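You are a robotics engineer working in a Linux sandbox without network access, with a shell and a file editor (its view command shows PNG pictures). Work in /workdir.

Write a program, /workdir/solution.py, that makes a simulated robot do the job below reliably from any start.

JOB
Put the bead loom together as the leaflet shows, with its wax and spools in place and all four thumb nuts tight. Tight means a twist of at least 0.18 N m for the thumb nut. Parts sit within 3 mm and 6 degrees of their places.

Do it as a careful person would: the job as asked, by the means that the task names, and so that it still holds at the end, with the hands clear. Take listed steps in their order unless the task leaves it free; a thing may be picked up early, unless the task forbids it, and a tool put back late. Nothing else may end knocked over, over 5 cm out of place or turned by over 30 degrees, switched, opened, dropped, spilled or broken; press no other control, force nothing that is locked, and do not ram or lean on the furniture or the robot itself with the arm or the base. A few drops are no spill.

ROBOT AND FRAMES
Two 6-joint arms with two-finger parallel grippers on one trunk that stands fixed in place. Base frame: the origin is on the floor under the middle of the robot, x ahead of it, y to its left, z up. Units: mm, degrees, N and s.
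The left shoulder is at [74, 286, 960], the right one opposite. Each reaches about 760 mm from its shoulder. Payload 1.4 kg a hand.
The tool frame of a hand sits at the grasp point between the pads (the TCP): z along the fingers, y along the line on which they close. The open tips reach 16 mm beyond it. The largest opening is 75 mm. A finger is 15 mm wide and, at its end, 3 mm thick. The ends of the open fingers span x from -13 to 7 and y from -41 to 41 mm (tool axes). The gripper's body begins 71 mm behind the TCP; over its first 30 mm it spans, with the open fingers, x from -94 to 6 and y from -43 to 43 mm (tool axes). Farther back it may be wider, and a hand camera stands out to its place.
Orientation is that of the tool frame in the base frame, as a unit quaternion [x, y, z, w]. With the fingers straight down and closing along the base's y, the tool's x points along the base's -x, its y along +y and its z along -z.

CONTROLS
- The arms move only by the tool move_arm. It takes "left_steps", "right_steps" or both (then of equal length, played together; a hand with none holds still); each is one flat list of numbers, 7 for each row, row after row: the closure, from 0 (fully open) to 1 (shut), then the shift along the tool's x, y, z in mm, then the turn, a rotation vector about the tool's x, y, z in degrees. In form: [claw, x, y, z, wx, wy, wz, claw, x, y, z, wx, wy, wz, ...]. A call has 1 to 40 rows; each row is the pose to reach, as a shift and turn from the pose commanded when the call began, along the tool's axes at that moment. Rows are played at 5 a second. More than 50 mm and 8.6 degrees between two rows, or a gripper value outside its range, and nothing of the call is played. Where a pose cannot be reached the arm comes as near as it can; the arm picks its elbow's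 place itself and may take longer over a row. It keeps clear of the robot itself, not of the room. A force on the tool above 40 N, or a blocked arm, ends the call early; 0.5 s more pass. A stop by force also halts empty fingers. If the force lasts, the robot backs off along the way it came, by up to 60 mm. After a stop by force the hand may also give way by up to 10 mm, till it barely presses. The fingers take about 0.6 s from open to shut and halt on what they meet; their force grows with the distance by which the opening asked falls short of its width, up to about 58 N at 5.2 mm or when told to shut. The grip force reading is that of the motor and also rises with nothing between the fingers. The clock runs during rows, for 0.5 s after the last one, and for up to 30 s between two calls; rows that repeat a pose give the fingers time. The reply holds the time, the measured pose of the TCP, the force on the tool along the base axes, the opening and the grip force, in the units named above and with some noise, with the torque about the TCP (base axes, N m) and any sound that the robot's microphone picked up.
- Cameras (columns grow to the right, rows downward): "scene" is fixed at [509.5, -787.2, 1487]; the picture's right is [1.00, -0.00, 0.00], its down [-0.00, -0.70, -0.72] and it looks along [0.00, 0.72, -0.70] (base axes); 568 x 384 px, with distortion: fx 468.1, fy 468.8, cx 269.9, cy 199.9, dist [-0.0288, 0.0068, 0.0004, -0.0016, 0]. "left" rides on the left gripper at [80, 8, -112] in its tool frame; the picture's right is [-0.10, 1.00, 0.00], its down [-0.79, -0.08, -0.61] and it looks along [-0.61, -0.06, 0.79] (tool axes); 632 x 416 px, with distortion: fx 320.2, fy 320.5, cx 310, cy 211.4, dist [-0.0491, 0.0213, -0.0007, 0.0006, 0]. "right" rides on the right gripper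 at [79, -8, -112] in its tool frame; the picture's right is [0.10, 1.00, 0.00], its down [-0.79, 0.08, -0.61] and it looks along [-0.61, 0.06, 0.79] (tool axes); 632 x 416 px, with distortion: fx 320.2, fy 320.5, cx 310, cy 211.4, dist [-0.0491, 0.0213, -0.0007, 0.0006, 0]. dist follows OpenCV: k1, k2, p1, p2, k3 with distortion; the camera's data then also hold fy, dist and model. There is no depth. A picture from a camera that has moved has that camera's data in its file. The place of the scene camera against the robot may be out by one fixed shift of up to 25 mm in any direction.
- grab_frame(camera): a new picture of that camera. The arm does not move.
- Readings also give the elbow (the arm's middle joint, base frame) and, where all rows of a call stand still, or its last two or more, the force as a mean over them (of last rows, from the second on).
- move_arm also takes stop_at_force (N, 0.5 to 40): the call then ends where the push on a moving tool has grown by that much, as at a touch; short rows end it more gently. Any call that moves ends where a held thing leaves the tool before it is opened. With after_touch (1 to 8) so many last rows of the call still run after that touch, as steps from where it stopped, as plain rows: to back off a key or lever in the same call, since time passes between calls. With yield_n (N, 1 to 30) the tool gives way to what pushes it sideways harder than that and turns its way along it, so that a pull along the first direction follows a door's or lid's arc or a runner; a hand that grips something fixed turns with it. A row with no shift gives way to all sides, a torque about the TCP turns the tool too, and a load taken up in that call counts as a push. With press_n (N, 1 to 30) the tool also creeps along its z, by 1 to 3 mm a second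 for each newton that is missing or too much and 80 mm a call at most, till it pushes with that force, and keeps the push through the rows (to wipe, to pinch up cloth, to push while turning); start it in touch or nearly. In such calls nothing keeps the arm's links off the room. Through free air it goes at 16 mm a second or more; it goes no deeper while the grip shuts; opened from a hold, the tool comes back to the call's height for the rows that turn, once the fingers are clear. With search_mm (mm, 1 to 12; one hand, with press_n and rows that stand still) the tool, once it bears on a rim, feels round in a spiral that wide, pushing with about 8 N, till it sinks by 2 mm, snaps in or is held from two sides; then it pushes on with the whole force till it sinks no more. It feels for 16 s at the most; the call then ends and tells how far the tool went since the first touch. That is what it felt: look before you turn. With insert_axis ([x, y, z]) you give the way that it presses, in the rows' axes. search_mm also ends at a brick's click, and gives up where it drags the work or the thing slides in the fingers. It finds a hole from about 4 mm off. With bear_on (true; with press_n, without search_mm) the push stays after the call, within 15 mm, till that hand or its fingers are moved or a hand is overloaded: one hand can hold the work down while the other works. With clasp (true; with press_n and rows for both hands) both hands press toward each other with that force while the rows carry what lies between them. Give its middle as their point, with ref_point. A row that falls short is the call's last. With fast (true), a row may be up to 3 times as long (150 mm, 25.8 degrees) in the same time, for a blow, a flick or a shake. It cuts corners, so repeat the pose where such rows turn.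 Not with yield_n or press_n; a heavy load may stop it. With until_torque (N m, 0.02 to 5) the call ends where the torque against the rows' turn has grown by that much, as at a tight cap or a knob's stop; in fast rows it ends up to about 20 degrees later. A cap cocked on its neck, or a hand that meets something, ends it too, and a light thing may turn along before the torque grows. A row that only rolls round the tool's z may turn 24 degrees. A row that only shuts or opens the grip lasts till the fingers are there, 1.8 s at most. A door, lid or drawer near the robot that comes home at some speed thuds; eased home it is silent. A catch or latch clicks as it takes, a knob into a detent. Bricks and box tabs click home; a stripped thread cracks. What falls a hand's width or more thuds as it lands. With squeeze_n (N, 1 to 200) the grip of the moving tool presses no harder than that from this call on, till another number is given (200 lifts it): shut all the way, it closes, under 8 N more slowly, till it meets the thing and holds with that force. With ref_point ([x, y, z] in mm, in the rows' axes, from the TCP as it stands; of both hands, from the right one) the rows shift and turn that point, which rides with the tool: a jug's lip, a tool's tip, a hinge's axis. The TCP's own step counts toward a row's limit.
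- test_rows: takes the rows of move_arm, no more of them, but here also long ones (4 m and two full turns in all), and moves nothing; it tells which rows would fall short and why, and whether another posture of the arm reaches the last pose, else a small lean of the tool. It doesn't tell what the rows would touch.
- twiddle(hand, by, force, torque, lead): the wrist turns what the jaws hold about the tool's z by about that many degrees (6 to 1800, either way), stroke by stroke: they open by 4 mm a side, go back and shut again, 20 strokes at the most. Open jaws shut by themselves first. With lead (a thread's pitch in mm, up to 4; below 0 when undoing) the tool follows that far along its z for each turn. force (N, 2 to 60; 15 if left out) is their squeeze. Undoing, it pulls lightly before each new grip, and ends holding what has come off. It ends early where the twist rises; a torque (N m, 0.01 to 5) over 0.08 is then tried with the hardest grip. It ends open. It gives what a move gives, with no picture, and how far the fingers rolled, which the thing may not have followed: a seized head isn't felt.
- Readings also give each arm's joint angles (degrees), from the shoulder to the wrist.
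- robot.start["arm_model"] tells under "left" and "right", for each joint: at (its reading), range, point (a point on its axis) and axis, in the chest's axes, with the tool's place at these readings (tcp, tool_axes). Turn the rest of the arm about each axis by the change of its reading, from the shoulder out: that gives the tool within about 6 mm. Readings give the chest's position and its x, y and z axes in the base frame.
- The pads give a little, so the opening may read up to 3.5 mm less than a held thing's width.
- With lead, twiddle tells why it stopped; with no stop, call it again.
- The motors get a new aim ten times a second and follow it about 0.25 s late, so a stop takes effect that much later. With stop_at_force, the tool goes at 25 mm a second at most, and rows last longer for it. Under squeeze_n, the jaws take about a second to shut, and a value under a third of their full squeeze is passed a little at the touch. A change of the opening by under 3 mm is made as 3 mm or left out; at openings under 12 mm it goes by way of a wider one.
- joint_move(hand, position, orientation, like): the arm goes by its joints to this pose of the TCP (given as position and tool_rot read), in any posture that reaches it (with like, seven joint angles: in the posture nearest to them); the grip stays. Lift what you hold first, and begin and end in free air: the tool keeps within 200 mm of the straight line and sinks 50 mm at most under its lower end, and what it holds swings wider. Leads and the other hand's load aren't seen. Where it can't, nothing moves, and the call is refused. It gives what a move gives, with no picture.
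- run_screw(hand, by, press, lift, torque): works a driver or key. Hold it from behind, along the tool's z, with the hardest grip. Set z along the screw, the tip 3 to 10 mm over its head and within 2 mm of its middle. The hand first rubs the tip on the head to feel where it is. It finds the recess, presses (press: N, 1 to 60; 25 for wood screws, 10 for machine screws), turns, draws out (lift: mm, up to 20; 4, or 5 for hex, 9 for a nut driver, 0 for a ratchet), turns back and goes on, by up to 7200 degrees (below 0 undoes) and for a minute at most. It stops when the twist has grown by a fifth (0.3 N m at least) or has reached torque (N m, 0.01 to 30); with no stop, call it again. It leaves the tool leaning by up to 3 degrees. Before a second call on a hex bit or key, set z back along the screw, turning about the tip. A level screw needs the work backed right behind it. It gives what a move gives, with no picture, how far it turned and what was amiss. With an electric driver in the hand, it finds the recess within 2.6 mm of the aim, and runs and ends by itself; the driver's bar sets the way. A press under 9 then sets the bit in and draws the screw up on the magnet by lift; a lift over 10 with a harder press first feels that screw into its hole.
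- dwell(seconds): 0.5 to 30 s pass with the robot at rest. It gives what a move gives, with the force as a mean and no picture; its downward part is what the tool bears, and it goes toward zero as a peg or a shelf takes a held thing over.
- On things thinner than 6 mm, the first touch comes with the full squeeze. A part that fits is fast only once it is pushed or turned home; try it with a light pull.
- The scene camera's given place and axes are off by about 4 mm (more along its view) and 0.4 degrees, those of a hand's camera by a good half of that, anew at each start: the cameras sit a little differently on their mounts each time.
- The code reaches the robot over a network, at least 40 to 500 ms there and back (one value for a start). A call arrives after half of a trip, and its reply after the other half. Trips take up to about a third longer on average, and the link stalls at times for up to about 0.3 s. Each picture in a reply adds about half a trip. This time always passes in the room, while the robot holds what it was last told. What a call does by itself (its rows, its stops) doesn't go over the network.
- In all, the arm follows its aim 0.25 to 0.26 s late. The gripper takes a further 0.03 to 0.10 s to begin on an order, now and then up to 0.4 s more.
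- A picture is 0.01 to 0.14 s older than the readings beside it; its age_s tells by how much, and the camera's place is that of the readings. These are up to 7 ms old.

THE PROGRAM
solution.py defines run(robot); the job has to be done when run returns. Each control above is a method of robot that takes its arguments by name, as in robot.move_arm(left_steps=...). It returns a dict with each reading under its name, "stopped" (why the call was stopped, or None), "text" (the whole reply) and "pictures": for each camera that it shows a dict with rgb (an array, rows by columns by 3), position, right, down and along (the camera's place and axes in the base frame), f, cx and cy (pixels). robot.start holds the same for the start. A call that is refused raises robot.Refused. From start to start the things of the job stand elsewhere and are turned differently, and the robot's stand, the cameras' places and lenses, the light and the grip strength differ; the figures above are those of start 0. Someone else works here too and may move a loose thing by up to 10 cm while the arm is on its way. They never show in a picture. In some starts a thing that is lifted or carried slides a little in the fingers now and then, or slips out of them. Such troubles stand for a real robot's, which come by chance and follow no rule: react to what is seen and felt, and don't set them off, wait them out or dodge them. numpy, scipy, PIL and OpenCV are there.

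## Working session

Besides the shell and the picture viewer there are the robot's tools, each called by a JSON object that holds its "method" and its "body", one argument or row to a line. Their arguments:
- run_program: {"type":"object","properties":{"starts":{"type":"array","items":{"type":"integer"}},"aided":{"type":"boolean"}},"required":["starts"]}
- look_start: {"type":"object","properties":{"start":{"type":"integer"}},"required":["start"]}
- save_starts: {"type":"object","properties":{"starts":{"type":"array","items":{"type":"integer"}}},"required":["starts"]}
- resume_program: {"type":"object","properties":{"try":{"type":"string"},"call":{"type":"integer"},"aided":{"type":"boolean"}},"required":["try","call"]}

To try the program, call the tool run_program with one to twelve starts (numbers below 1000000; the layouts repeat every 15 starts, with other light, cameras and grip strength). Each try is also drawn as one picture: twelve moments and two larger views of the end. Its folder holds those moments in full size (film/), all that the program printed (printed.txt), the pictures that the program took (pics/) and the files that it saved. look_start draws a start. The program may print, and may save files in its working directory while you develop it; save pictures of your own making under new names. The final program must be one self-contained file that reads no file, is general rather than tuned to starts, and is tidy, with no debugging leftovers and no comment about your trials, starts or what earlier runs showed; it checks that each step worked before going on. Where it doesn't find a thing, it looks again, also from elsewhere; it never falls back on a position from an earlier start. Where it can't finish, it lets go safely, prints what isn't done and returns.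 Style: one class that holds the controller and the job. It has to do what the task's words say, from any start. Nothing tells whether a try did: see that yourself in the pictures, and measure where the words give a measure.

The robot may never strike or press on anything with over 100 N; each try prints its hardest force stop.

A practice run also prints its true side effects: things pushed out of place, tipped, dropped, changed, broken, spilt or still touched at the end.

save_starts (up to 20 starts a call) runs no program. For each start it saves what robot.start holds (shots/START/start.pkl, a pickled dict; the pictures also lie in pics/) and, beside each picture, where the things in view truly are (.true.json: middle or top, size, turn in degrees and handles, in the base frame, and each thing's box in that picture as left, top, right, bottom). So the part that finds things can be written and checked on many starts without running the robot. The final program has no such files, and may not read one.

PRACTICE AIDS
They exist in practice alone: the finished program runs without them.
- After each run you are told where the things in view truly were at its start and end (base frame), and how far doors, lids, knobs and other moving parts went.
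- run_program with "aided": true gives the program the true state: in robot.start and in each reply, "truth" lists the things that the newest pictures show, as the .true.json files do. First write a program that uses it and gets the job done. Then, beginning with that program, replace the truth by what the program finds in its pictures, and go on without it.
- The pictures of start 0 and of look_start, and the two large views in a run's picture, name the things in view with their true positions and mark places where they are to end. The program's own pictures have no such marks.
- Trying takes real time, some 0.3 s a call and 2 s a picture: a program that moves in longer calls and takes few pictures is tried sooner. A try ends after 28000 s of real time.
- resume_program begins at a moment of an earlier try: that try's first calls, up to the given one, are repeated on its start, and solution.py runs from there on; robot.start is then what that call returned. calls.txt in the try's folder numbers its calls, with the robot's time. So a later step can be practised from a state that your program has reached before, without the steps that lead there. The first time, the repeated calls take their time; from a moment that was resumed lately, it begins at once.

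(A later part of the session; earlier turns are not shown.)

```bash
cd /workdir/dev && sed -n '/^\[153 /,/^\[283 /p' ../runs/028_start27/trace.txt | grep -v align | cut -c1-175 | awk 'NR<26 || NR%7==0' | head -45; grep -B6 -A8 "left the tool" ../runs/028_start28/trace.txt | cut -c1-200; grep -B3 -A3 "left the tool" ../runs/028_start30/trace.txt | cut -c1-200
```

```text
[153 324s] CHECKPOINT side
[153 324s] TAKE side right cost 3.6 lean 44 grip [-30.   0.  38.] askew [-0.  0.] at [597. -27. 740.] -> seat [ 0. 50.] true ([597.0, -27.0, 763.0], -101.0, 0)
[159 338s]   reached in 2 bed64 res80 sid81 rol59 rol56 nut68 err [-0.1  0.7  0.3] elbow 54
[162 342s]     load 0.60/509* 0.59/502 0.60/498  in hand [-0.7  0.2  0.6  0.   3.9  0.1] rel [102.9  89.3  40.9] a11.7 bed 0.60 ([590.0, -31.0, 824.0], -101.0, 2)
[162 342s]   taken, width 17.6 ([590.0, -31.0, 824.0], -101.0, 2)
[164 346s]     load 0.55/512* 0.56/474 0.63/457  in hand [-0.9  0.2  0.8  0.   3.8  0.1] rel [ 5.5 -4.5 82.3] a2.5 bed 0.68 ([499.0, 64.0, 865.0], -91.0, 3)
[167 355s]       settled in 3 F [4.8, 2.1, -1.7]
[168 355s]     load 0.56/509* 0.59/472 0.57/459  in hand [-0.8  0.2  0.9  0.   3.8  0.2] rel [ 2.1 -0.2 80. ] a0.2 bed 0.65 ([502.0, 67.0, 863.0], -91.0, 3)
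[169 358s]       down shake 0.0 [-1.6  2.2 80.4] a0.7 F [2.3, 0.4, -0.5] ([506.0, 69.0, 864.0], -91.0, 4)
[170 360s]       down shake 0.925 [-0.6 -0.6 74.2] a0.2 F [3.0, 2.7, -1.2] ([502.0, 69.0, 857.0], -91.0, 4)
[171 360s]     load 0.56/508* 0.56/511 0.59/458  in hand [-0.8  0.2  0.8 -0.   3.8  0.2] rel [-0.2 -0.4 74.3] a0.2 bed 0.66 ([502.0, 69.0, 857.0], -91.0, 4)
[172 363s]       down shake 0.0 [-1.8 -1.4 70.8] a0.3 F [-4.9, -3.8, 0.0] ([502.0, 69.0, 855.0], -91.0, 4)
[173 364s]       down shake 0.0 [-0.4  0.6 70.7] a0.4 F [-2.6, -2.2, -0.4] ([502.0, 70.0, 855.0], -91.0, 4)
[174 367s]       down shake 0.925 [-0.9  0.4 65. ] a0.7 F [-2.4, -0.8, -2.3] ([502.0, 70.0, 848.0], -91.0, 4)
[175 367s]     load 0.55/504 0.59/464* 0.60/464  in hand [-0.9  0.2  2.   0.1  4.5  0.2] rel [-0.6 -0.  66.3] a0.2 bed 0.66 ([502.0, 70.0, 848.0], -91.0, 4)
[176 370s]       down shake 0.0 [-2.   0.9 57.6] a0.6 F [11.2, 5.8, -1.5] ([503.0, 71.0, 839.0], -91.0, 5)
[177 372s]       down shake 0.0 [-1.9  0.8 53.1] a0.6 F [-0.8, -0.4, 1.4] ([503.0, 71.0, 836.0], -91.0, 5)
[178 373s]       down shake 0.0 [-1.7  1.  52.9] a0.7 F [0.8, -0.2, 1.9] ([503.0, 71.0, 836.0], -91.0, 5)
[179 375s]       down shake 0.925 [-2.   0.9 52.3] a1.3 F [-2.0, -1.1, 2.5] ([503.0, 71.0, 835.0], -91.0, 5)
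[180 375s]     load 0.59/458* 0.59/465 0.60/476  in hand [-0.2  0.3  2.1 -0.   4.5  0.2] rel [-3.5  0.9 53.2] a1.5 bed 0.69 ([503.0, 71.0, 835.0], -91.0, 5)
[181 379s]       down shake 1.05 [-3.5 -0.  49.8] a1.4 F [0.4, 1.4, 0.5] ([501.0, 71.0, 831.0], -91.0, 4)
[182 380s]       down shake 0.0 [-3.7  0.1 49.7] a1.7 F [1.4, 1.8, 0.9] ([501.0, 71.0, 831.0], -91.0, 4)
[183 383s]       down shake 0.925 [-3.9  0.4 48.9] a2.1 F [-1.4, 1.2, -0.3] ([502.0, 71.0, 830.0], -90.0, 4)
[184 383s]     load 0.58/483* 0.59/499 0.59/497  in hand [-0.   0.3  2.1 -0.   4.6  0.1] rel [-6.4  0.1 48.7] a2.1 bed 0.62 ([502.0, 71.0, 830.0], -90.0, 4)
[185 387s]       down shake 1.05 [-6.9  0.2 47.7] a2.4 F [0.5, 2.5, -0.7] ([502.0, 71.0, 829.0], -90.0, 4)
[188 390s]     load 0.57/483 0.57/484 0.63/514*  in hand [-4.  -0.   3.4  0.1  4.7 -0.3] rel [-3.1  0.3 47.5] a2.3 bed 0.59 ([502.0, 71.0, 828.0], -90.0, 4)
[195 403s]     load 0.68/490* 0.67/490 0.68/487  in hand [-4.3 -0.1  3.4 -0.   5.3 -0.4] rel [-5.3  0.5 37.4] a2.1 bed 0.69 ([502.0, 72.0, 817.0], -90.0, 3)
[202 415s]     load 0.70/435* 0.71/434 0.70/442  in hand [-4.5 -0.2  3.6 -0.2  6.  -0.6] rel [-7.7  0.6 33.2] a2.4 bed 0.65 ([502.0, 72.0, 813.0], -90.0, 3)
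[209 429s]     load 0.69/432* 0.70/427 0.71/424  in hand [-4.9 -0.3  3.4 -0.3  7.1 -0.9] rel [-9.8  0.7 30.1] a2.7 bed 0.65 ([502.0, 72.0, 809.0], -90.0, 3)
[216 444s]       down shake 1.3 [-10.4   0.8  30.3] a3.1 F [2.2, 4.5, -1.6] ([502.0, 69.0, 809.0], -90.0, 3)
[223 456s]       down shake 0.0 [-10.7   1.3  26.7] a2.8 F [3.8, 5.1, -0.7] ([501.0, 67.0, 807.0], -90.0, 2)
[230 470s]       down shake 0.925 [-10.5   1.   24.2] a2.7 F [1.7, 4.7, -2.1] ([501.0, 66.0, 805.0], -90.0, 2)
[237 481s]     load 0.78/319* 0.80/312 0.79/313  in hand [-9.7 -0.2 -0.4  0.2 15.  -1. ] rel [-11.    1.3  22. ] a1.8 bed 0.70 ([501.0, 65.0, 803.0], -90.0, 2)
[244 498s]       down shake 1.55 [-7.   0.4 20.3] a2.1 F [0.1, 2.7, -0.4] ([500.0, 59.0, 800.0], -90.0, 2)
[251 508s]     load 0.81/254* 0.81/253 0.80/255  in hand [-11.9  -0.2  -0.3   0.2  20.2  -1. ] rel [-6.9  0.9 17. ] a2.1 bed 0.60 ([500.0, 59.0, 796.0], -90.0, 2)
[258 520s]       down shake 0.0 [-8.   1.  11.3] a2.1 F [-1.8, 3.2, 0.8] ([500.0, 59.0, 791.0], -90.0, 2)
[265 532s]       down shake 0.925 [-7.4  1.4  7.3] a2.1 F [-0.7, 4.5, -0.5] ([500.0, 59.0, 786.0], -90.0, 2)
[272 543s]     load 0.79/227* 0.79/229 0.60/202  in hand [-13.5  -0.2  -0.4   0.2  21.8  -1.1] rel [-6.   1.4  4.5] a1.9 bed 0.67 ([500.0, 59.0, 784.0], -90.0, 2)
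[283 565s]   released bed70 res78 rol67 rol64 nut73 nut73 ([500.0, 57.0, 781.0], -90.0, 0) bed [([449.0, 57.0, 784.0], -89.0, 0)]
[107 185s]     load 0.83/185* 0.84/187 0.84/185  in hand [ 1.4 -0.1  1.1 -0.2 -1.3 -0.1] rel [ 0.2  0.1 -0.7] a0.5 bed 0.63 ([310.0, -210.0, 781.0], -90.0, 0)
[110 190s]   released bed68 res85 sid79 rol72 rol80 nut72 nut71 ([310.0, -210.0, 781.0], -90.0, 0) bed [([360.0, -210.0, 784.0], -90.0, 0)]
[110 190s] CHECKPOINT side
[110 190s] TAKE side right cost 2.2 lean 20 grip [-28.   0.  39.] askew [-0. -8.] at [540. -27. 740.] -> seat [ 0. 50.] true ([537.0, -26.0, 763.0], 91.0, 0)
[114 199s]       settled in 2 F [-2.4, -1.4, 0.4]
[117 204s]   reached in 2 bed64 res81 sid80 rol67 rol68 err [0.1 0.8 0.3] elbow 53
      [119] move_arm stopped in row 9 (right hand): the held thing left the tool; the commanded pose is now the measured one ['stopped in row 9 (right hand): the held thing left the tool; the commande
Setback: the arm was stopped.
[121 213s] CHECKPOINT side
[123 215s] CHECKPOINT side
[123 215s] TAKE side right cost 2.1 lean 20 grip [-28.   0.  39.] askew [-0. -8.] at [536. -32. 740.] -> seat [ 0. 50.] true ([533.0, -31.0, 763.0], 89.0, 0)
[129 227s]   reached in 2 bed64 res79 sid81 rol69 rol72 err [ 1.1 -0.1  0.4] elbow 58
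[132 231s]     load 0.79/245* 0.80/243 0.80/244  in hand [ 0.5 -0.4  1.6 -0.6  0.2  0.2] rel [-178.   124.4   47.4] a7.2 bed 0.58 ([531.0, -33.0, 828.0], 89.0, 6)
[132 231s]   taken, width 17.6 ([531.0, -33.0, 828.0], 89.0, 6)
[134 234s]     load 0.79/247* 0.79/246 0.79/242  in hand [ 0.4 -0.4  1.9 -0.6  0.   0.2] rel [ 0.8 -0.1 93.7] a0.6 bed 0.71 ([410.0, -212.0, 875.0], 90.0, 1)
[338 635s]   reached in 2 bed56 res72 nut57 err [-0.5 -0.1  0.5] elbow 89
[341 639s]     load 0.51/109 0.53/109* 0.53/110  in hand [ 1.1 -0.1  0.8 -0.2  1.1  0. ] rel [ -11.2 -163.2  -42.4] a1.2 bed 0.56 ([299.0, -41.0, 788.0], -47.0, 1)
[341 639s]   taken, width 26.0 ([299.0, -41.0, 788.0], -47.0, 1)
      [342] move_arm stopped in row 6 (left hand): the held thing left the tool; the commanded pose is now the measured one ['heard: thud', 'stopped in row 6 (left hand): the held thing left the tool;
Setback: the arm was stopped on its way.
[343 643s] CHECKPOINT nut
[343 643s] TAKE nut right cost 8.5 lean 55 grip [-10.   0.  20.] askew  at [ 764. -184.  740.] -> seat [-80.  50.] true ([760.0, -183.0, 748.0], -40.0, 0)
```

```bash
cd /workdir && wc -l src/*.py && cat src/10_geometry.py src/20_shapes.py
```

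```text
   200 src/10_geometry.py
   277 src/20_shapes.py
   177 src/30_matching.py
   355 src/40_filter.py
   351 src/50_planning.py
   507 src/60_motion.py
  1867 total
"""Assembles the bead loom: wax, spools, sides, rollers, comb bars and thumb nuts, in the leaflet's order.

Every picture is matched against edge models of the parts. One Kalman filter takes from these
matches both the places of the parts and the errors of the arms' readings, so the hands can be
steered in the frame of the table. Units are mm, degrees, N and N m; poses are 4 x 4 matrices.
"""
from contextlib import suppress
from itertools import permutations, product
from types import SimpleNamespace as Record

import cv2
import numpy as np
from scipy.spatial.transform import Rotation

X, Y, Z = np.eye(3)
HANDS = ("left", "right")
TABLE = 740.0
FULL_OPENING, SHUT = 75.0, 8.0

# The loom, in the frame of its bed (origin in the middle of the underside).
BED_TOP, STUD_TOP, STUD_X, STUD_Y, PEG_X, PEG_TOP, RING_TOP = 18.0, 88.0, 80.0, 50.0, 49.0, 39.0, 24.0
SIDE_HEIGHT, NOTCH_X, NOTCH_FLOOR, AXLE_RADIUS = 46.0, 118.0, 25.3, 5.0
COMB_HEIGHT, NUT_HEIGHT, NUT_TRAVEL, NUT_PITCH = 12.0, 16.6, 6.0, 1.0
REST_AXLE_HEIGHT, REST_AXLE_X = 22.6, 30.0
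LEAFLET_SLOPE = 60.0
RESTING_HEIGHT = {"roller": 13.0}

# A finger in the tool frame, by level: z, x of its back edge, thickness. Its front edge is straight.
FINGER = np.array([[16.0, -10.0, 3.0], [-4.0, -24.0, 7.5], [-20.0, -38.0, 13.5],
                   [-42.0, -62.0, 23.5], [-58.0, -94.0, 31.0], [-72.0, -94.0, 31.0]])
FINGER_FRONT = 6.5


# ---------------------------------------------------------------------------------------- poses

def unit(v):
    return v / np.linalg.norm(v, axis=-1, keepdims=True)


def pose(rotation, position):
    rotation, position = np.asarray(rotation, float), np.asarray(position, float)
    out = np.zeros(np.broadcast_shapes(rotation.shape[:-2], position.shape[:-1]) + (4, 4))
    out[..., :3, :3], out[..., :3, 3], out[..., 3, 3] = rotation, position, 1.0
    return out


def shift(vector):
    return pose(np.eye(3), vector)


def turn(axis, degrees):
    vector = np.asarray(axis, float) * np.asarray(degrees, float)[..., None]
    return twist(np.concatenate([np.zeros_like(vector), vector], axis=-1))


def twist(values):
    """The pose for a shift and a rotation vector."""
    values = np.asarray(values, float)
    rotation = Rotation.from_rotvec(values[..., 3:].reshape(-1, 3), degrees=True).as_matrix()
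    return pose(rotation.reshape(values.shape[:-1] + (3, 3)), values[..., :3])


def untwist(poses):
    vector = Rotation.from_matrix(poses[..., :3, :3].reshape(-1, 3, 3)).as_rotvec(degrees=True)
    return np.concatenate([poses[..., :3, 3], vector.reshape(poses.shape[:-2] + (3,))], axis=-1)


def inverse(poses):
    back = np.swapaxes(poses[..., :3, :3], -1, -2)
    return pose(back, -(back @ poses[..., :3, 3:])[..., 0])


def carry(poses, points):
    """The points (n x 3, or one) of a frame, in the frame that holds its pose."""
    points = np.asarray(points, float)
    if points.ndim == 1:
        return poses[..., :3, :3] @ points + poses[..., :3, 3]
    return points @ np.swapaxes(poses[..., :3, :3], -1, -2) + poses[..., None, :3, 3]


def standing(x, y, yaw, z=TABLE):
    return shift([x, y, z]) @ turn(Z, yaw)


def heading(poses):
    return np.degrees(np.arctan2(poses[..., 1, 0], poses[..., 0, 0]))


def tilt(poses):
    """The angle between a frame's z and the vertical, whichever way up it is."""
    return np.degrees(np.arccos(np.minimum(np.abs(poses[..., 2, 2]), 1.0)))


def wrap(degrees, period=360.0):
    return (degrees + period / 2) % period - period / 2


def blend(start, goal, step, turn_step=6.0):
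    """Poses along the straight way from start to goal, the goal included."""
    way = untwist(inverse(start) @ goal)
    count = max(1, int(np.ceil(max(np.linalg.norm(way[:3]) / step, np.linalg.norm(way[3:]) / turn_step))))
    return start @ twist(np.arange(1, count + 1)[:, None] / count * way)


def pointing(yaw, lean=0.0, roll=0.0):
    """The tool with its fingers down and forward by lean, facing yaw, rolled about the fingers."""
    return turn(Z, yaw) @ turn(Y, 180.0 - np.asarray(lean, float)) @ turn(Z, roll)


# ----------------------------------------------------------------------------------------- arms

def read_arm(start, hand):
    """The chain of an arm: a swivel, three parallel pitch joints, a wrist yaw and a roll."""
    model = start["arm_model"][hand]
    chest = pose(np.transpose(start["chest axes"]), start["chest position"])
    live = [i for i, (low, high) in enumerate(model["range"]) if low < high]
    axes = Rotation.from_matrix(np.transpose(model["tool_axes"])).as_matrix()
    arm = Record(at=np.array(model["at"])[live], limits=np.array(model["range"])[live],
                 points=carry(chest, np.array(model["point"])[live]), tool=chest @ pose(axes, model["tcp"]),
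                 axes=unit(np.array(model["axis"])[live] @ chest[:3, :3].T))
    arm.base = arm.points[0]
    wrist = arm.points[5] + arm.axes[5] * ((arm.points[4] - arm.points[5]) @ arm.axes[5])
    arm.wrist = carry(inverse(arm.tool), wrist)
    arm.outward = np.cross(arm.axes[1], Z)
    arm.plane = [complex((p - arm.base) @ arm.outward, (p - arm.base)[2]) for p in (*arm.points[1:4], wrist)]
    return arm


def forward(arm, joints):
    """The tool's pose, and each joint's point and axis, for joint angles (... x 6)."""
    chain, points, axes = shift(np.zeros(joints.shape[:-1] + (3,))), [], []
    for i, (point, axis) in enumerate(zip(arm.points, arm.axes)):
        points.append(carry(chain, point))
        axes.append(chain[..., :3, :3] @ axis)
        chain = chain @ shift(point) @ turn(axis, joints[..., i] - arm.at[i]) @ shift(-point)
    return chain @ arm.tool, np.stack(points, axis=-2), np.stack(axes, axis=-2)


def joints_for(arm, tools):
    """The joint angles for tool poses, and how many degrees they keep from their nearest limit."""
    def angle(first, second, axis):
        return np.degrees(np.arctan2((np.cross(first, second) * axis).sum(-1), (first * second).sum(-1)))

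    def wrist_angles(frames, outward):
        normal, along = np.cross(Z, outward), frames[..., :3, 2]
        hinge = unit(np.cross(normal, along))
        pitch = (hinge * outward).sum(-1) + 1j * hinge[..., 2]
        return hinge, pitch, angle(normal, along, hinge), angle(hinge, frames[..., :3, 0], along)

    shoulder, elbow, knuckle, wrist = arm.plane
    offset = carry(tools, arm.wrist) - arm.base
    outward = unit(offset * [1, 1, 0])
    hinge, pitch_0, yaw_0, roll_0 = wrist_angles(arm.tool, arm.outward)
    _, pitch, yaw, roll = wrist_angles(tools, outward)
    span = (offset * outward).sum(-1) + 1j * offset[..., 2] + (knuckle - wrist) * pitch / pitch_0 - shoulder
    upper, fore = abs(elbow - shoulder), abs(knuckle - elbow)
    cosine = (np.abs(span) ** 2 - upper ** 2 - fore ** 2) / (2 * upper * fore)
    bend = np.arccos(np.clip(cosine, -1, 1))
    lift = -np.angle(span / (upper + fore * np.exp(-1j * bend)) / (elbow - shoulder), deg=True)
    fold = np.degrees(bend) + np.angle((knuckle - elbow) / (elbow - shoulder), deg=True)
    change = np.stack([angle(arm.outward, outward, arm.axes[0]), lift, fold,
                       -np.angle(pitch / pitch_0, deg=True) - lift - fold,
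                       (yaw - yaw_0) * np.sign(hinge @ arm.axes[4]),
                       (roll - roll_0) * np.sign(arm.tool[:3, 2] @ arm.axes[5])], axis=-1)
    middle = arm.limits.mean(axis=1)
    joints = middle + wrap(arm.at + change - middle)
    slack = np.minimum(joints - arm.limits[:, 0], arm.limits[:, 1] - joints).min(axis=-1)
    stretch = np.where(cosine < 1, np.degrees(bend), -np.degrees(np.arccosh(np.maximum(cosine, 1))))
    return joints, np.minimum(slack, (stretch - 10.0) / 2)


# An arm's errors: joint offsets, sag under gravity, play, a shift and turn of all its poses about its base,
# a remainder that changes as it moves, and its camera's mount. These are their usual values and spreads.
OFFSET, SAG, PLAY, BASE, REMAINDER, MOUNT = (slice(6 * i, 6 * i + 6) for i in range(6))
ARM_ERRORS = np.r_[np.zeros(6), 0, .04, .02, .15, .12, .1, 0, .2, .2, .2, .2, .1, 0, 0, 0, 0, -1, 0, np.zeros(12)]
ARM_SPREAD = np.r_[1, 1.4, 1.4, 3.3, 2, 2.6, 0, .07, .07, .13, .13, .13, 0, .13, .13, .13, .13, .13,
                   40, 40, 40, .8, .8, 1.1, 1, 1, 1, .22, .22, .22, 2, 2, 3, .25, .25, .25]
LARGEST_STRAIN = 8.0


def true_joints(arm, errors, joints):
    """The angles at which an arm's joints truly stand when they read as given."""
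    tool, points, axes = forward(arm, joints)
    load = np.zeros(joints.shape)
    for centre, mass, carried_by in ((carry(tool, [-43.0, 0.0, -130.0]), 1.2, 6), (points[..., 3, :], 0.8, 3), (points[..., 2, :], 1.2, 2)):
        lever = (np.cross(centre[..., None, :] - points, -Z) * axes).sum(-1) / 100
        load[..., :carried_by] += mass * lever[..., :carried_by]
    bent = joints + errors[..., OFFSET] + errors[..., SAG] * load + errors[..., PLAY] * np.tanh(5 * load)
    tool, points, axes = forward(arm, bent)
    gap = untwist(shift(arm.base - tool[..., :3, 3]) @ twist(errors[..., BASE]) @ shift(tool[..., :3, 3] - arm.base))
    rates = np.concatenate([np.radians(np.cross(axes, tool[..., None, :3, 3] - points)), axes], axis=-1)
    strain = np.linalg.solve(rates @ np.swapaxes(rates, -1, -2) + 1e-7 * np.eye(6), rates @ gap[..., None])[..., 0]
    return bent + strain / np.maximum(np.abs(strain).max(axis=-1, keepdims=True) / LARGEST_STRAIN, 1)


def true_tool(arm, errors, read):
    """Where the tool truly is when it reads as given."""
    joints, _ = joints_for(arm, read)
    change = forward(arm, true_joints(arm, errors, joints))[0] @ inverse(forward(arm, joints)[0])
    return change @ read @ twist(errors[..., REMAINDER])


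# --------------------------------------------------------------------------------------- shapes

def shape(colours, body, boxes=(), rods=(), lines=(), circles=(), lean=0.0):
    """A part's model: solid boxes (low, high) and rods (end, end, radius), and the edges to look for.

    The body (half length, half width, bottom, top) gives the points that have to show the part's
    colours, and round it pairs of points of which at least one must not.
    """
    def arrays(items):
        return [[np.array(value, float) for value in item] for item in items]

    def outline(grow, z):
        if model.round:
            return ring(z * Z, Z, length + grow, 14)[0]
        x, y = length + grow, width + grow
        points = [[u, sign * y, z] for sign in (-1, 1) for u in np.linspace(-x, x, 8)]
        points += [[sign * x, v, z] for sign in (-1, 1) for v in np.linspace(-y, y, 5)[1:-1]]
        return carry(turn(X, lean), points)

    length, width, bottom, top = body
    model = Record(colours=colours, body=body, round=length == width, lines=arrays(lines), circles=arrays(circles),
                   boxes=[(np.minimum(a, b), np.maximum(a, b)) for a, b in arrays(boxes)], rods=arrays(rods))
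    margin = 2.0 + width / 25
    model.inside = np.vstack([outline(-margin, top - 1), outline(-margin, bottom + 1)[::2], outline(-0.6 * width, top)[::2]])
    model.around = np.stack([outline(margin, bottom), outline(margin, top)])
    model.hulls = [box_corners(low, high) for low, high in model.boxes]
    model.hulls += [np.vstack([ring(end, unit(b - a), radius, 16)[0] for end in (a, b)]) for a, b, radius in model.rods]
    model.hulls = model.hulls or [outline(0, top)]
    model.corners = np.vstack(model.hulls)
    return model


def joined(model, other, at):
    """A model with another fixed to it, at a pose that is turned by quarter turns only."""
    return Record(**{**vars(model), "colours": model.colours + " " + other.colours,
                     "lines": model.lines + [carry(at, line) for line in other.lines],
                     "circles": model.circles + [(carry(at, c), at[:3, :3] @ axis, r) for c, axis, r in other.circles],
                     "rods": model.rods + [(*carry(at, [a, b]), radius) for a, b, radius in other.rods],
                     "boxes": model.boxes + [np.sort(carry(at, box), axis=0) for box in other.boxes],
                     "hulls": model.hulls + [carry(at, hull) for hull in other.hulls]})


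def box_corners(low, high):
    return np.array([[x, y, z] for x in (low[0], high[0]) for y in (low[1], high[1]) for z in (low[2], high[2])], float)


def box_edges(low, high):
    corners = box_corners(low, high)
    return [(corners[i], corners[i + bit]) for i in range(8) for bit in (1, 2, 4) if not i & bit]


def skin(low, high, spacing):
    """Points on the faces of a box."""
    axes = [np.linspace(a, b, 2 + int((b - a) / spacing)) for a, b in zip(low, high)]
    grid = np.stack(np.meshgrid(*axes), axis=-1).reshape(-1, 3)
    return grid[(np.isclose(grid, low) | np.isclose(grid, high)).any(axis=1)]


def ring(centre, axis, radius, count):
    """Points round a circle, and its direction at each."""
    first = unit(np.cross(axis, X if abs(axis[0]) < 0.7 else Y))
    angles = np.arange(count)[:, None] * 2 * np.pi / count
    spokes = np.cos(angles) * first + np.sin(angles) * np.cross(axis, first)
    return centre + radius * spokes, np.cross(axis, spokes)


def build_shapes():
    """The models of all parts. Long parts lie along their x; all but the roller have z = 0 below."""
    both = (-1, 1)
    posts = [([i * STUD_X, j * STUD_Y], STUD_TOP - 0.8, 2.9) for i in both for j in both]
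    posts += [([i * PEG_X, 0], PEG_TOP - 0.6, 2.9) for i in both]
    slab = ([-150, -70, 0], [150, 70, BED_TOP - 1.5])
    bed = shape("brown", (150, 70, 0, BED_TOP), [slab],
                [([*at, BED_TOP], [*at, top], radius) for at, top, radius in posts], box_edges(*slab),
                [([*at, top], Z, radius) for at, top, radius in posts] + [((RING_TOP - 0.8) * Z, Z, r) for r in (17.1, 19.4)])

    inner, outer, top, half = NOTCH_X - 5.7, NOTCH_X + 5.7, SIDE_HEIGHT, 9.15
    profile = [(138, 0), (138, top - 3), (135, top), (outer + 2, top), (outer, top - 3), (outer, NOTCH_FLOOR),
               (inner, NOTCH_FLOOR), (inner, top - 3), (inner - 1.5, top)]
    profile += [(-x, z) for x, z in reversed(profile)]
    side = shape("pale", (138, half, 0, top),
                 [([-138, -half, 0], [138, half, NOTCH_FLOOR]), ([-inner, -half, 0], [inner, half, top - 2]),
                  ([1.5 - inner, -half, 0], [inner - 1.5, half, top])]
                 + [([i * outer, -half, 0], [i * 138, half, top - 3]) for i in both],
                 lines=[([x, j * half, z], [u, j * half, w]) for j in both
                        for (x, z), (u, w) in zip(profile, profile[1:] + profile[:1])]
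                 + [([x, -half, z], [x, half, z]) for x, z in profile],
                 circles=[([i * STUD_X, 0, top], Z, 3.8) for i in both])

    top = COMB_HEIGHT - 0.7
    bar = ([-62, -11, 0], [62, 11, top])
    comb = shape("brown", (62, 11, 0, top), [bar], [([-30, 0, top + 3], [30, 0, top + 3], 3.0)], box_edges(*bar),
                 [([i * STUD_Y, 0, top], Z, 3.6) for i in both])
    turned = ((-39.0, 39.0, 13.0), (39.0, 40.0, 12.0), (40.0, 62.0, 4.3), (62.0, 72.0, 9.3), (63.7, 70.3, 11.0))
    turned += tuple((-b, -a, radius) for a, b, radius in turned[1:])
    roller = shape("pale", (39.4, 11, -5, 5), rods=[(a * X, b * X, radius) for a, b, radius in turned],
                   circles=[(i * x * X, X, r) for i in both for x, r in ((39, 13), (40, 12), (63.7, 11), (70.3, 11), (72, 9.3))])
    board = ([-85, -62, 0], [85, 62, 6.4])
    rest = shape("pale", (85, 62, 0, 6.4),
                 [board] + [([i * 46, j * REST_AXLE_X + k * 6, 6], [i * 54, j * REST_AXLE_X + k * 12, 26])
                            for i in both for j in both for k in both], lines=box_edges(*board))
    nut = shape("yellow white", (13, 13, 6.4, 16.3),
                rods=[(0 * Z, 7.4 * Z, 7.2), (7.4 * Z, 15.3 * Z, 13.4), (15.3 * Z, 16.2 * Z, 12.6)],
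                circles=[(z * Z, Z, r) for z, r in ((7.4, 13.4), (15.3, 13.5), (16.2, 12.6), (16.2, 3.1))])
    wax = shape("yellow", (16, 16, 0, 19), rods=[(0 * Z, 18.5 * Z, 15.8)],
                circles=[(0 * Z, Z, 15.8), (18.5 * Z, Z, 15.8), (19.6 * Z, Z, 14.5)])
    spool = shape("red pale", (13.5, 13.5, 0, 39.3),
                  rods=[(0 * Z, 3 * Z, 13.5), (3 * Z, 36.3 * Z, 13.0), (36.3 * Z, 39.3 * Z, 13.5)],
                  circles=[(z * Z, Z, r) for z, r in ((0, 13.5), (3, 13), (36.3, 13.5), (39.3, 13.5), (39.3, 3.4))])
    sheet = carry(shift(6 * Z) @ turn(X, LEAFLET_SLOPE), [[-210, 0, 0], [210, 0, 0], [210, 297, 0], [-210, 297, 0]])
    leaflet = shape("print", (210, 148.5, 0, 0), lines=zip(sheet, np.roll(sheet, 1, axis=0)), lean=LEAFLET_SLOPE)
    for points in (leaflet.inside, leaflet.around, leaflet.corners, *leaflet.hulls):
        points += sheet.mean(axis=0)
    return dict(bed=bed, leaflet=leaflet, rest=rest, side=side, comb=comb, roller=roller, spool=spool, wax=wax, nut=nut)


def finger_shape(opening):
    """The outline of the fingers as the hand's own camera sees it."""
    outline = np.array([[6, 20.95, -42], [6, 11.46, -20], [3.92, 8.26, -4], [5.88, 3.32, 16], [5.88, 0.4, 16],
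                        [-6.02, 0.4, 16], [-24.13, 0.88, -4], [-38.63, 2.01, -20]]) + opening / 2 * Y
    both = [outline * [1, sign, 1] for sign in (-1, 1)]
    return Record(colours="", lines=[edge for line in both for edge in zip(line, line[1:])],
                  boxes=[], rods=[], circles=[], corners=np.vstack(both))


SHAPES = build_shapes()
PLATFORM_TOP = skin([-100, -425, 858], [164, 425, 858], 12)


def edge_points(model, eye, spacing):
    """Points on a model's edges and outlines as seen from eye, and the edge's direction at each."""
    lines, points, directions = list(model.lines), [], []
    for a, b, radius in model.rods:
        axis = unit(b - a)
        across = eye - a - axis * ((eye - a) @ axis)
        near = min(radius / np.linalg.norm(across), 1.0)
        for sign in (-1, 1):
            rim = radius * (near * unit(across) + sign * np.sqrt(1 - near ** 2) * np.cross(axis, unit(across)))
            lines.append((a + rim, b + rim))
    for a, b in lines:
        count = max(1, int(np.linalg.norm(b - a) / spacing))
        points.append(a + (np.arange(count)[:, None] + 0.5) / count * (b - a))
        directions.append(np.tile(unit(b - a), (count, 1)))
    for centre, axis, radius in model.circles:
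        on_ring, along = ring(centre, axis, radius, max(10, int(6.3 * radius / spacing)))
        points.append(on_ring)
        directions.append(along)
    return np.vstack(points), np.vstack(directions)


def hides(model, eye, points, skin=0.25):
    """For each point, whether the model's solids stand between it and the eye."""
    rays = points - eye
    rays[np.abs(rays) < 1e-9] = 1e-9
    hidden = np.zeros(len(points), bool)
    for low, high in model.boxes:
        first, second = (low + skin - eye) / rays, (high - skin - eye) / rays
        enter, leave = np.minimum(first, second).max(axis=1), np.maximum(first, second).min(axis=1)
        hidden |= (enter < leave) & (enter < 1) & (leave > 0)
    for a, b, radius in model.rods:
        axis, start = unit(b - a), eye - a
        along, height = rays @ axis, start @ axis
        across, off = rays - along[:, None] * axis, start - height * axis
        square, mixed = (across ** 2).sum(axis=1), across @ off
        root = np.sqrt(np.maximum(mixed ** 2 - square * (off @ off - (radius - skin) ** 2), 0))
        first, second = (skin - height) / along, (np.linalg.norm(b - a) - skin - height) / along
        enter = np.maximum((-mixed - root) / square, np.minimum(first, second))
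        leave = np.minimum((-mixed + root) / square, np.maximum(first, second))
        hidden |= (enter < leave) & (enter < 1) & (leave > 0)
    return hidden


def hand_hulls(opening):
    """Convex pieces of the gripper in the tool frame."""
    hulls = [box_corners([-94, -45, -101], [6, 45, -71]), box_corners([-94, -opening / 2, -72], [6, opening / 2, -58])]
    for sign in (-1, 1):
        levels = [[[x, sign * (opening / 2 + y), z] for x in (back, FINGER_FRONT) for y in (0, thickness)]
                  for z, back, thickness in FINGER]
        hulls += [np.array(lower + upper) for lower, upper in zip(levels, levels[1:])]
    return hulls


# ------------------------------------------------------------------------------------- pictures

def read_picture(picture):
    axes = Rotation.from_matrix(np.transpose([picture["right"], picture["down"], picture["along"]])).as_matrix()
    rgb = np.asarray(picture["rgb"])
    return Record(rgb=rgb, image=cv2.GaussianBlur(rgb.astype(np.float32), (0, 0), 0.5),
                  size=np.array(rgb.shape[1::-1]), given=pose(axes, picture["position"]),
                  focal=np.array([picture["f"], picture.get("fy", picture["f"])]),
                  centre=np.array([picture["cx"], picture["cy"]]),
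                  distortion=np.array(picture.get("dist", np.zeros(5)), float),
                  blocked=np.zeros(rgb.shape[:2], bool), edges={})


def project(view, points):
    """Pixels for points in the camera's frame; what lies behind the camera lands far outside."""
    k1, k2, p1, p2, _ = view.distortion
    depth = np.maximum(points[..., 2], 1.0)
    x, y = points[..., 0] / depth, points[..., 1] / depth
    square = np.minimum(x * x + y * y, 2.0)
    radial = 1 + square * (k1 + square * k2)
    bend_x, bend_y = np.clip(x, -2, 2), np.clip(y, -2, 2)
    pixels = np.stack([x * radial + 2 * p1 * bend_x * bend_y + p2 * (square + 2 * bend_x ** 2),
                       y * radial + 2 * p2 * bend_x * bend_y + p1 * (square + 2 * bend_y ** 2)], axis=-1)
    return np.clip(pixels * view.focal + view.centre, -9999, 9999)


def in_sight(view, pixels, border=3):
    inside = ((pixels > border) & (pixels < view.size - 1 - border)).all(axis=-1)
    columns, rows = np.moveaxis(np.where(inside[..., None], np.round(pixels), 0).astype(int), -1, 0)
    return inside & ~view.blocked[rows, columns]


def silhouette(view, hulls):
    """The pixels that convex solids, given in the camera's frame, cover."""
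    mask = np.zeros(view.blocked.shape, np.uint8)
    for hull in hulls:
        ahead = hull[hull[:, 2] > 15]
        if len(ahead) >= 3:
            outline = cv2.convexHull(np.round(project(view, ahead) * 8).astype(np.int32))
            cv2.fillConvexPoly(mask, outline, 1, shift=3)
    return mask


def visible_edges(view, model, placed, solids, pitch=3.0):
    """The model's edge points that the view shows, their pixels and normals; poses are in the camera's frame."""
    eye = inverse(placed)[:3, 3]
    nearest = np.linalg.norm(eye - np.clip(eye, model.corners.min(axis=0), model.corners.max(axis=0)))
    spacing = 0.8 * pitch * max(nearest, 40.0) / view.focal[0]
    points, directions = edge_points(model, eye, spacing)
    seen = carry(placed, points)
    pixels = project(view, seen)
    along = (project(view, carry(placed, points + 0.1 * directions)) - pixels) / 0.1
    length = np.linalg.norm(along, axis=1)
    keep = np.flatnonzero((seen[:, 2] > 20) & in_sight(view, pixels) & (length * seen[:, 2] > 0.15 * view.focal[0]))
    keep = keep[np.diff(np.floor(np.cumsum(length[keep]) * spacing / pitch), prepend=-1) > 0]
    for other, at in solids:
        if len(keep):
            back = inverse(at)
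            keep = keep[~hides(other, back[:3, 3], carry(back, seen[keep]))]
    along = along[keep] / length[keep, None]
    return points[keep], pixels[keep], np.c_[along[:, 1], -along[:, 0]]


def edge_maps(view, reach):
    """For six directions of the normal, how strong an edge lies within about that many pixels."""
    if reach not in view.edges:
        across, down = (cv2.Sobel(cv2.GaussianBlur(view.image, (0, 0), 0.8), -1, *order) / 8 for order in ((1, 0), (0, 1)))
        level, disc = view.image.mean(axis=2) + 25, cv2.getStructuringElement(cv2.MORPH_ELLIPSE, (2 * (reach // 2) + 1,) * 2)
        view.edges[reach] = []
        for cosine, sine in zip(np.cos(np.arange(6) * np.pi / 6).tolist(), np.sin(np.arange(6) * np.pi / 6).tolist()):
            square, askew = (np.linalg.norm(a * across + b * down, axis=2) for a, b in ((cosine, sine), (-sine, cosine)))
            strength = np.maximum((square - 2 * askew) / level - 0.015, 0)
            view.edges[reach].append(cv2.GaussianBlur(cv2.dilate(strength / (strength + 0.04), disc), (0, 0), reach / 2))
    return np.array(view.edges[reach])


def find_steps(view, pixels, normals, reach):
    """For each pixel, the strongest colour steps along its normal: their offsets and strengths (0 to 1)."""
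    offsets = np.arange(-reach - 1, reach + 1.01, 0.5)
    line = pixels[:, None] + offsets[:, None] * normals[:, None]
    aside = np.c_[-normals[:, 1], normals[:, 0]][:, None]
    before, middle, after = (cv2.remap(view.image, (line + side * aside).astype(np.float32), None, cv2.INTER_LINEAR,
                                       borderMode=cv2.BORDER_REPLICATE) for side in (-1, 0, 1))
    profile = (before + middle + after) / 3
    slope = np.linalg.norm(profile[:, 2:] - profile[:, :-2], axis=2)
    askew = np.linalg.norm(after - before, axis=2)[:, 2:-2] / 2
    left, peak, right = slope[:, :-2], slope[:, 1:-1], slope[:, 2:]
    fine = np.clip(0.25 * (left - right) / np.minimum(left - 2 * peak + right, -1e-6), -0.3, 0.3)
    strength = np.maximum((peak - askew) / (profile[:, 2:-2].mean(axis=2) + 25) - 0.025, 0)
    strength *= (peak >= left) & (peak > right)
    best = np.argsort(-strength, axis=1)[:, :6]
    strength = np.take_along_axis(strength, best, axis=1)
    return np.take_along_axis(offsets[2:-2] + fine, best, axis=1), strength / (strength + 0.1)
```

```bash
cd /workdir && cat src/30_matching.py
```

```text
def colour_logs(view):
    """For each pixel: how warm, how green and how bright it is, as logarithms."""
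    logs = np.log(view.image + 8)
    return logs[..., 0] - logs[..., 2], logs[..., 1] - (logs[..., 0] + logs[..., 2]) / 2, logs.mean(axis=2)


def rays_to_height(view, camera, pixels, height):
    """Where the rays through the pixels meet a level plane."""
    matrix = np.array([[view.focal[0], 0, view.centre[0]], [0, view.focal[1], view.centre[1]], [0, 0, 1]])
    flat = cv2.undistortPoints(np.asarray(pixels, float).reshape(-1, 1, 2), matrix, view.distortion).reshape(-1, 2)
    rays = np.c_[flat, np.ones(len(flat))] @ camera[:3, :3].T
    return camera[:3, 3] + rays * ((height - camera[2, 3]) / np.minimum(rays[:, 2], -1e-3))[:, None]


def table_tint(view, camera):
    """The colour of the table top, which is the coolest large surface in front of the robot."""
    ground = np.array([[x, y, TABLE] for x in range(200, 700, 8) for y in range(-400, 400, 8)])
    pixels = project(view, carry(inverse(camera), ground))
    columns, rows = np.round(pixels[in_sight(view, pixels)]).astype(int).T
    colours = np.stack(colour_logs(view), axis=-1)[rows, columns]
    colours = colours[colours[:, 2] > np.median(colours[:, 2]) - 0.6]
    return np.median(colours[np.abs(colours[:, 0] - np.percentile(colours[:, 0], 15)) < 0.07], axis=0)


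def sort_colours(view, tint):
    """Gives the view a map (0 to 1) for each colour that matters, judged against the table's."""
    def ramp(values, zero, one):
        return np.clip((values - zero) / (one - zero), 0, 1).astype(np.float32)

    warm, green, bright = (logs - usual for logs, usual in zip(colour_logs(view), tint))
    hue, coloured = green / np.maximum(warm, 0.3), ramp(warm, 0.38, 0.52)
    glare, dimmest = ramp(view.image[..., 0], 238, 250), view.image.min(axis=2)
    white = np.maximum(ramp(np.log(dimmest + 8) - tint[2], 0.1, 0.22) * ramp(warm, 0.08, 0.14), ramp(dimmest, 232, 244))
    view.colours = dict(
        table=ramp(np.abs(warm + 0.03), 0.22, 0.14) * ramp(np.abs(green), 0.07, 0.04) * ramp(bright, -1.3, -1.0) * (1 - glare),
        red=coloured * ramp(hue, -0.1, -0.2), brown=coloured * ramp(hue, -0.22, -0.14) * ramp(hue, 0.04, 0.015),
        pale=np.maximum(coloured * ramp(hue, 0.24, 0.18), glare * ramp(warm, 0.25, 0.35)) * ramp(hue, 0.01, 0.04),
        yellow=coloured * ramp(hue, 0.1, 0.16), white=white * ramp(green, 0.08, 0.04))
    blank = cv2.morphologyEx((view.colours["white"] > 0.5).astype(np.uint8), cv2.MORPH_CLOSE, np.ones((5, 5), np.uint8))
    view.colours["print"] = np.zeros_like(white)
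    for outline in cv2.findContours(blank, cv2.RETR_EXTERNAL, cv2.CHAIN_APPROX_SIMPLE)[0]:
        cv2.fillConvexPoly(view.colours["print"], cv2.convexHull(outline), 1.0)


def own_colour(view, model):
    return np.minimum(sum(view.colours[name] for name in model.colours.split()), 1.0)


def colour_fit(view, model, placed):
    """For poses in the camera's frame: the shares of the part that are in sight and show its colour,
    and the shares round it that are in sight, show another colour and show the table."""
    def look_up(points, *maps):
        pixels = project(view, carry(placed, points))
        seen = in_sight(view, pixels, 1)
        columns, rows = np.moveaxis(np.where(seen[..., None], np.round(pixels), 0).astype(int), -1, 0)
        return np.stack([seen] + [seen * values[rows, columns] for values in maps])

    own, table = own_colour(view, model), view.colours["table"]
    inside = look_up(model.inside, own, table).mean(axis=-1)
    around = np.maximum(*(look_up(points, 1 - own, table) for points in model.around)).mean(axis=-1)
    score = 1.3 * inside[1] - 0.3 * inside[0] - 0.7 * inside[2] + 1.5 * around[1] + 0.5 * around[2] - around[0]
    return Record(score=score / 2, seen=np.minimum(inside[0], around[0]), own=inside[1] / (inside[0] + 1e-6),
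                  bare=inside[2] / (inside[0] + 1e-6), other=around[1] / (around[0] + 1e-6),
                  table=around[2] / (around[0] + 1e-6))


def coarse_search(placed, spread, score):
    """The change of a pose, within its spread (6 x 6), that scores best; the score also takes the round (0 to 5)."""
    draws = np.random.default_rng(0)
    values, vectors = np.linalg.eigh(spread)
    scale = vectors * np.sqrt(np.maximum(values, 0))
    middle, scatter = np.zeros(6), 1.5 * np.eye(6)
    for number, count in enumerate((1200, 400, 300, 300, 300, 200)):
        samples = middle + draws.standard_normal((count, 6)) @ scatter.T
        best = samples[np.argsort(0.004 * (samples ** 2).sum(axis=1) - score(placed @ twist(samples @ scale.T), number))[:16]]
        middle = best[:6].mean(axis=0)
        scatter = np.linalg.cholesky(np.cov(best.T) + 0.15 * scatter @ scatter.T)
    return scale @ middle


def edge_fit(view, poses, points, normals, reach):
    """For poses in the camera's frame, how well edge points with these normals lie on the picture's edges."""
    layers = np.round(np.arctan2(normals[:, 1], normals[:, 0]) * 6 / np.pi).astype(int) % 6
    pixels = project(view, carry(poses, points))
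    seen = in_sight(view, pixels, 1)
    columns, rows = np.moveaxis(np.where(seen[..., None], np.round(pixels), 0).astype(int), -1, 0)
    return np.where(seen, edge_maps(view, reach)[layers, rows, columns], 0.3).mean(axis=-1)


def edge_search(view, placed, points, normals, spread):
    """The change of a pose that lays its edge points best on the picture's edges."""
    reaches = (20 if spread[0, 0] > 16 else 12, 12, 5, 5, 2, 2)
    return coarse_search(placed, spread, lambda poses, number: edge_fit(view, poses, points, normals, reaches[number]))


def lengthwise_search(view, placed, points, normals, done, doubt):
    """The shift along a long part at which its ends and holes fit best; so much of the doubt is used up already."""
    shares = np.linspace(-3, 3, 61)
    shifts = shares * doubt - done
    return shifts[np.argmax(edge_fit(view, placed @ shift(shifts[:, None] * X), points, normals, 2) - 0.004 * shares ** 2)]


def pixel_change(view, placed, points):
    """How the points' pixels (n x 2) follow a change of the pose (n x 2 x 6)."""
    pixels = project(view, carry(placed @ twist(0.01 * np.eye(7, 6, -1)), points))
    return np.moveaxis(pixels[1:] - pixels[0], 0, -1) / 0.01


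def match(view, model, placed, spread, others, search=None):
    """Fits a model to the picture, starting from a pose in the camera's frame and its spread (6 x 6).

    Others are the solids that may hide it: (model, pose, whether it goes along with a correction).
    Where the spread is wide, a search by "colours" or by "edges" comes first.
    Returns the pose, the share of edges found, and the curvature and slope of the fit.
    """
    shown = visible_edges(view, model, placed, [], 12.0)[0]
    change = pixel_change(view, placed, shown if len(shown) else model.corners)
    doubt, offset = np.sqrt(np.einsum("nai,ij,naj->", change, spread, change) / (2 * len(change))), np.zeros(6)
    if doubt > 4 and search == "colours":
        offset, doubt = coarse_search(placed, spread, lambda poses, _: colour_fit(view, model, poses).score), 3.0
    elif doubt > 3 and search == "edges":
        points, _, normals = visible_edges(view, model, placed, [(model, placed)], 5.0)
        if len(points):
            offset, doubt = edge_search(view, placed, points, normals, spread), 2.5
    stiffness = np.linalg.inv(spread)
    for number, blur in enumerate(np.geomspace(np.clip(doubt, 1.5, 5.0), 1.0, 3)):
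        guess = placed @ twist(offset)
        solids = [(other, guess @ inverse(placed) @ at if along else at) for other, at, along in others]
        points, pixels, normals = visible_edges(view, model, guess, [(model, guess)] + solids)
        if len(points) < 10:
            return None
        rates = np.einsum("na,nai->ni", normals, pixel_change(view, guess, points))
        coarseness = np.maximum(1.0, 0.35 * view.focal[0] / carry(guess, points)[:, 2])
        steps, strengths = find_steps(view, pixels, normals, np.ceil(2.5 * max(blur, coarseness.max())))
        worth, step = 1.2 / np.sqrt(len(points)) / (0.5 * coarseness) ** 2, np.zeros(6)
        for share in np.geomspace(1, 0.6, 5):
            width = share * np.maximum(blur, coarseness)[:, None]
            weights = strengths * np.exp(-0.5 * ((steps - (rates @ step)[:, None]) / width) ** 2)
            weights /= weights.sum(axis=1, keepdims=True) + 0.15
            curvature = rates.T @ (rates * (worth * weights.sum(axis=1))[:, None])
            slope = rates.T @ (worth * (weights * steps).sum(axis=1))
            step = np.linalg.solve(curvature + stiffness, slope - stiffness @ offset)
        offset = untwist(twist(offset) @ twist(step))
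        if number == 0 and search == "colours" and model.body[0] > 3 * model.body[1]:
            offset[0] += lengthwise_search(view, placed @ twist(offset), points, normals, offset[0], np.sqrt(spread[0, 0]))
    return Record(pose=placed @ twist(offset), support=weights.sum(axis=1).mean(), count=len(points),
                  curvature=curvature, slope=slope - curvature @ step)


def likely_places(view, camera, kind, model, taken):
    """Poses on the table where the picture's colours, outside the taken pixels, suggest such a part."""
    _, width, _, top = model.body
    middle = model.inside.mean(axis=0)
    rows, columns = 2 * np.array(np.nonzero(((own_colour(view, model) > 0.6) & ~taken & ~view.blocked)[::2, ::2]))
    if not len(rows):
        return []
    places = rays_to_height(view, camera, np.c_[columns, rows], TABLE + RESTING_HEIGHT.get(kind, 0.0) + middle[2])
    bare = cv2.erode(view.colours["table"], np.ones((3, 3))) > 0.8
    to_table = cv2.distanceTransform((~bare).astype(np.uint8), cv2.DIST_L2, 3)[rows, columns]
    to_table *= np.linalg.norm(places - camera[:3, 3], axis=1) / view.focal[0]
    places = places[(places[:, 0] > 60) & (np.linalg.norm(places[:, :2], axis=1) < 1100) & (to_table < 2 * width + top)]
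    places = places[np.unique(np.round(places[:, :2] / (2.5 + width / 6)), axis=0, return_index=True)[1]]
    if not len(places):
        return []
    yaws = np.zeros(1) if model.round else np.arange(-180, 0, 5.0 if kind == "side" else 10.0)
    places = places[::1 + len(places) * len(yaws) // 60000]
    poses = (shift(places)[:, None] @ turn(Z, yaws) @ shift(-middle)).reshape(-1, 4, 4)
    scores = np.concatenate([colour_fit(view, model, inverse(camera) @ some).score
                             for some in np.array_split(poses, 1 + len(poses) // 4000)])
    found = []
    while len(found) < 7 and scores.max() > 0.3:
        found.append(poses[np.argmax(scores)])
        offsets = carry(inverse(found[-1]), carry(poses, middle)) - middle
        scores[(np.abs(offsets[:, :2]) < np.array(model.body[:2]) + 10).all(axis=1)] = 0
    return found
```

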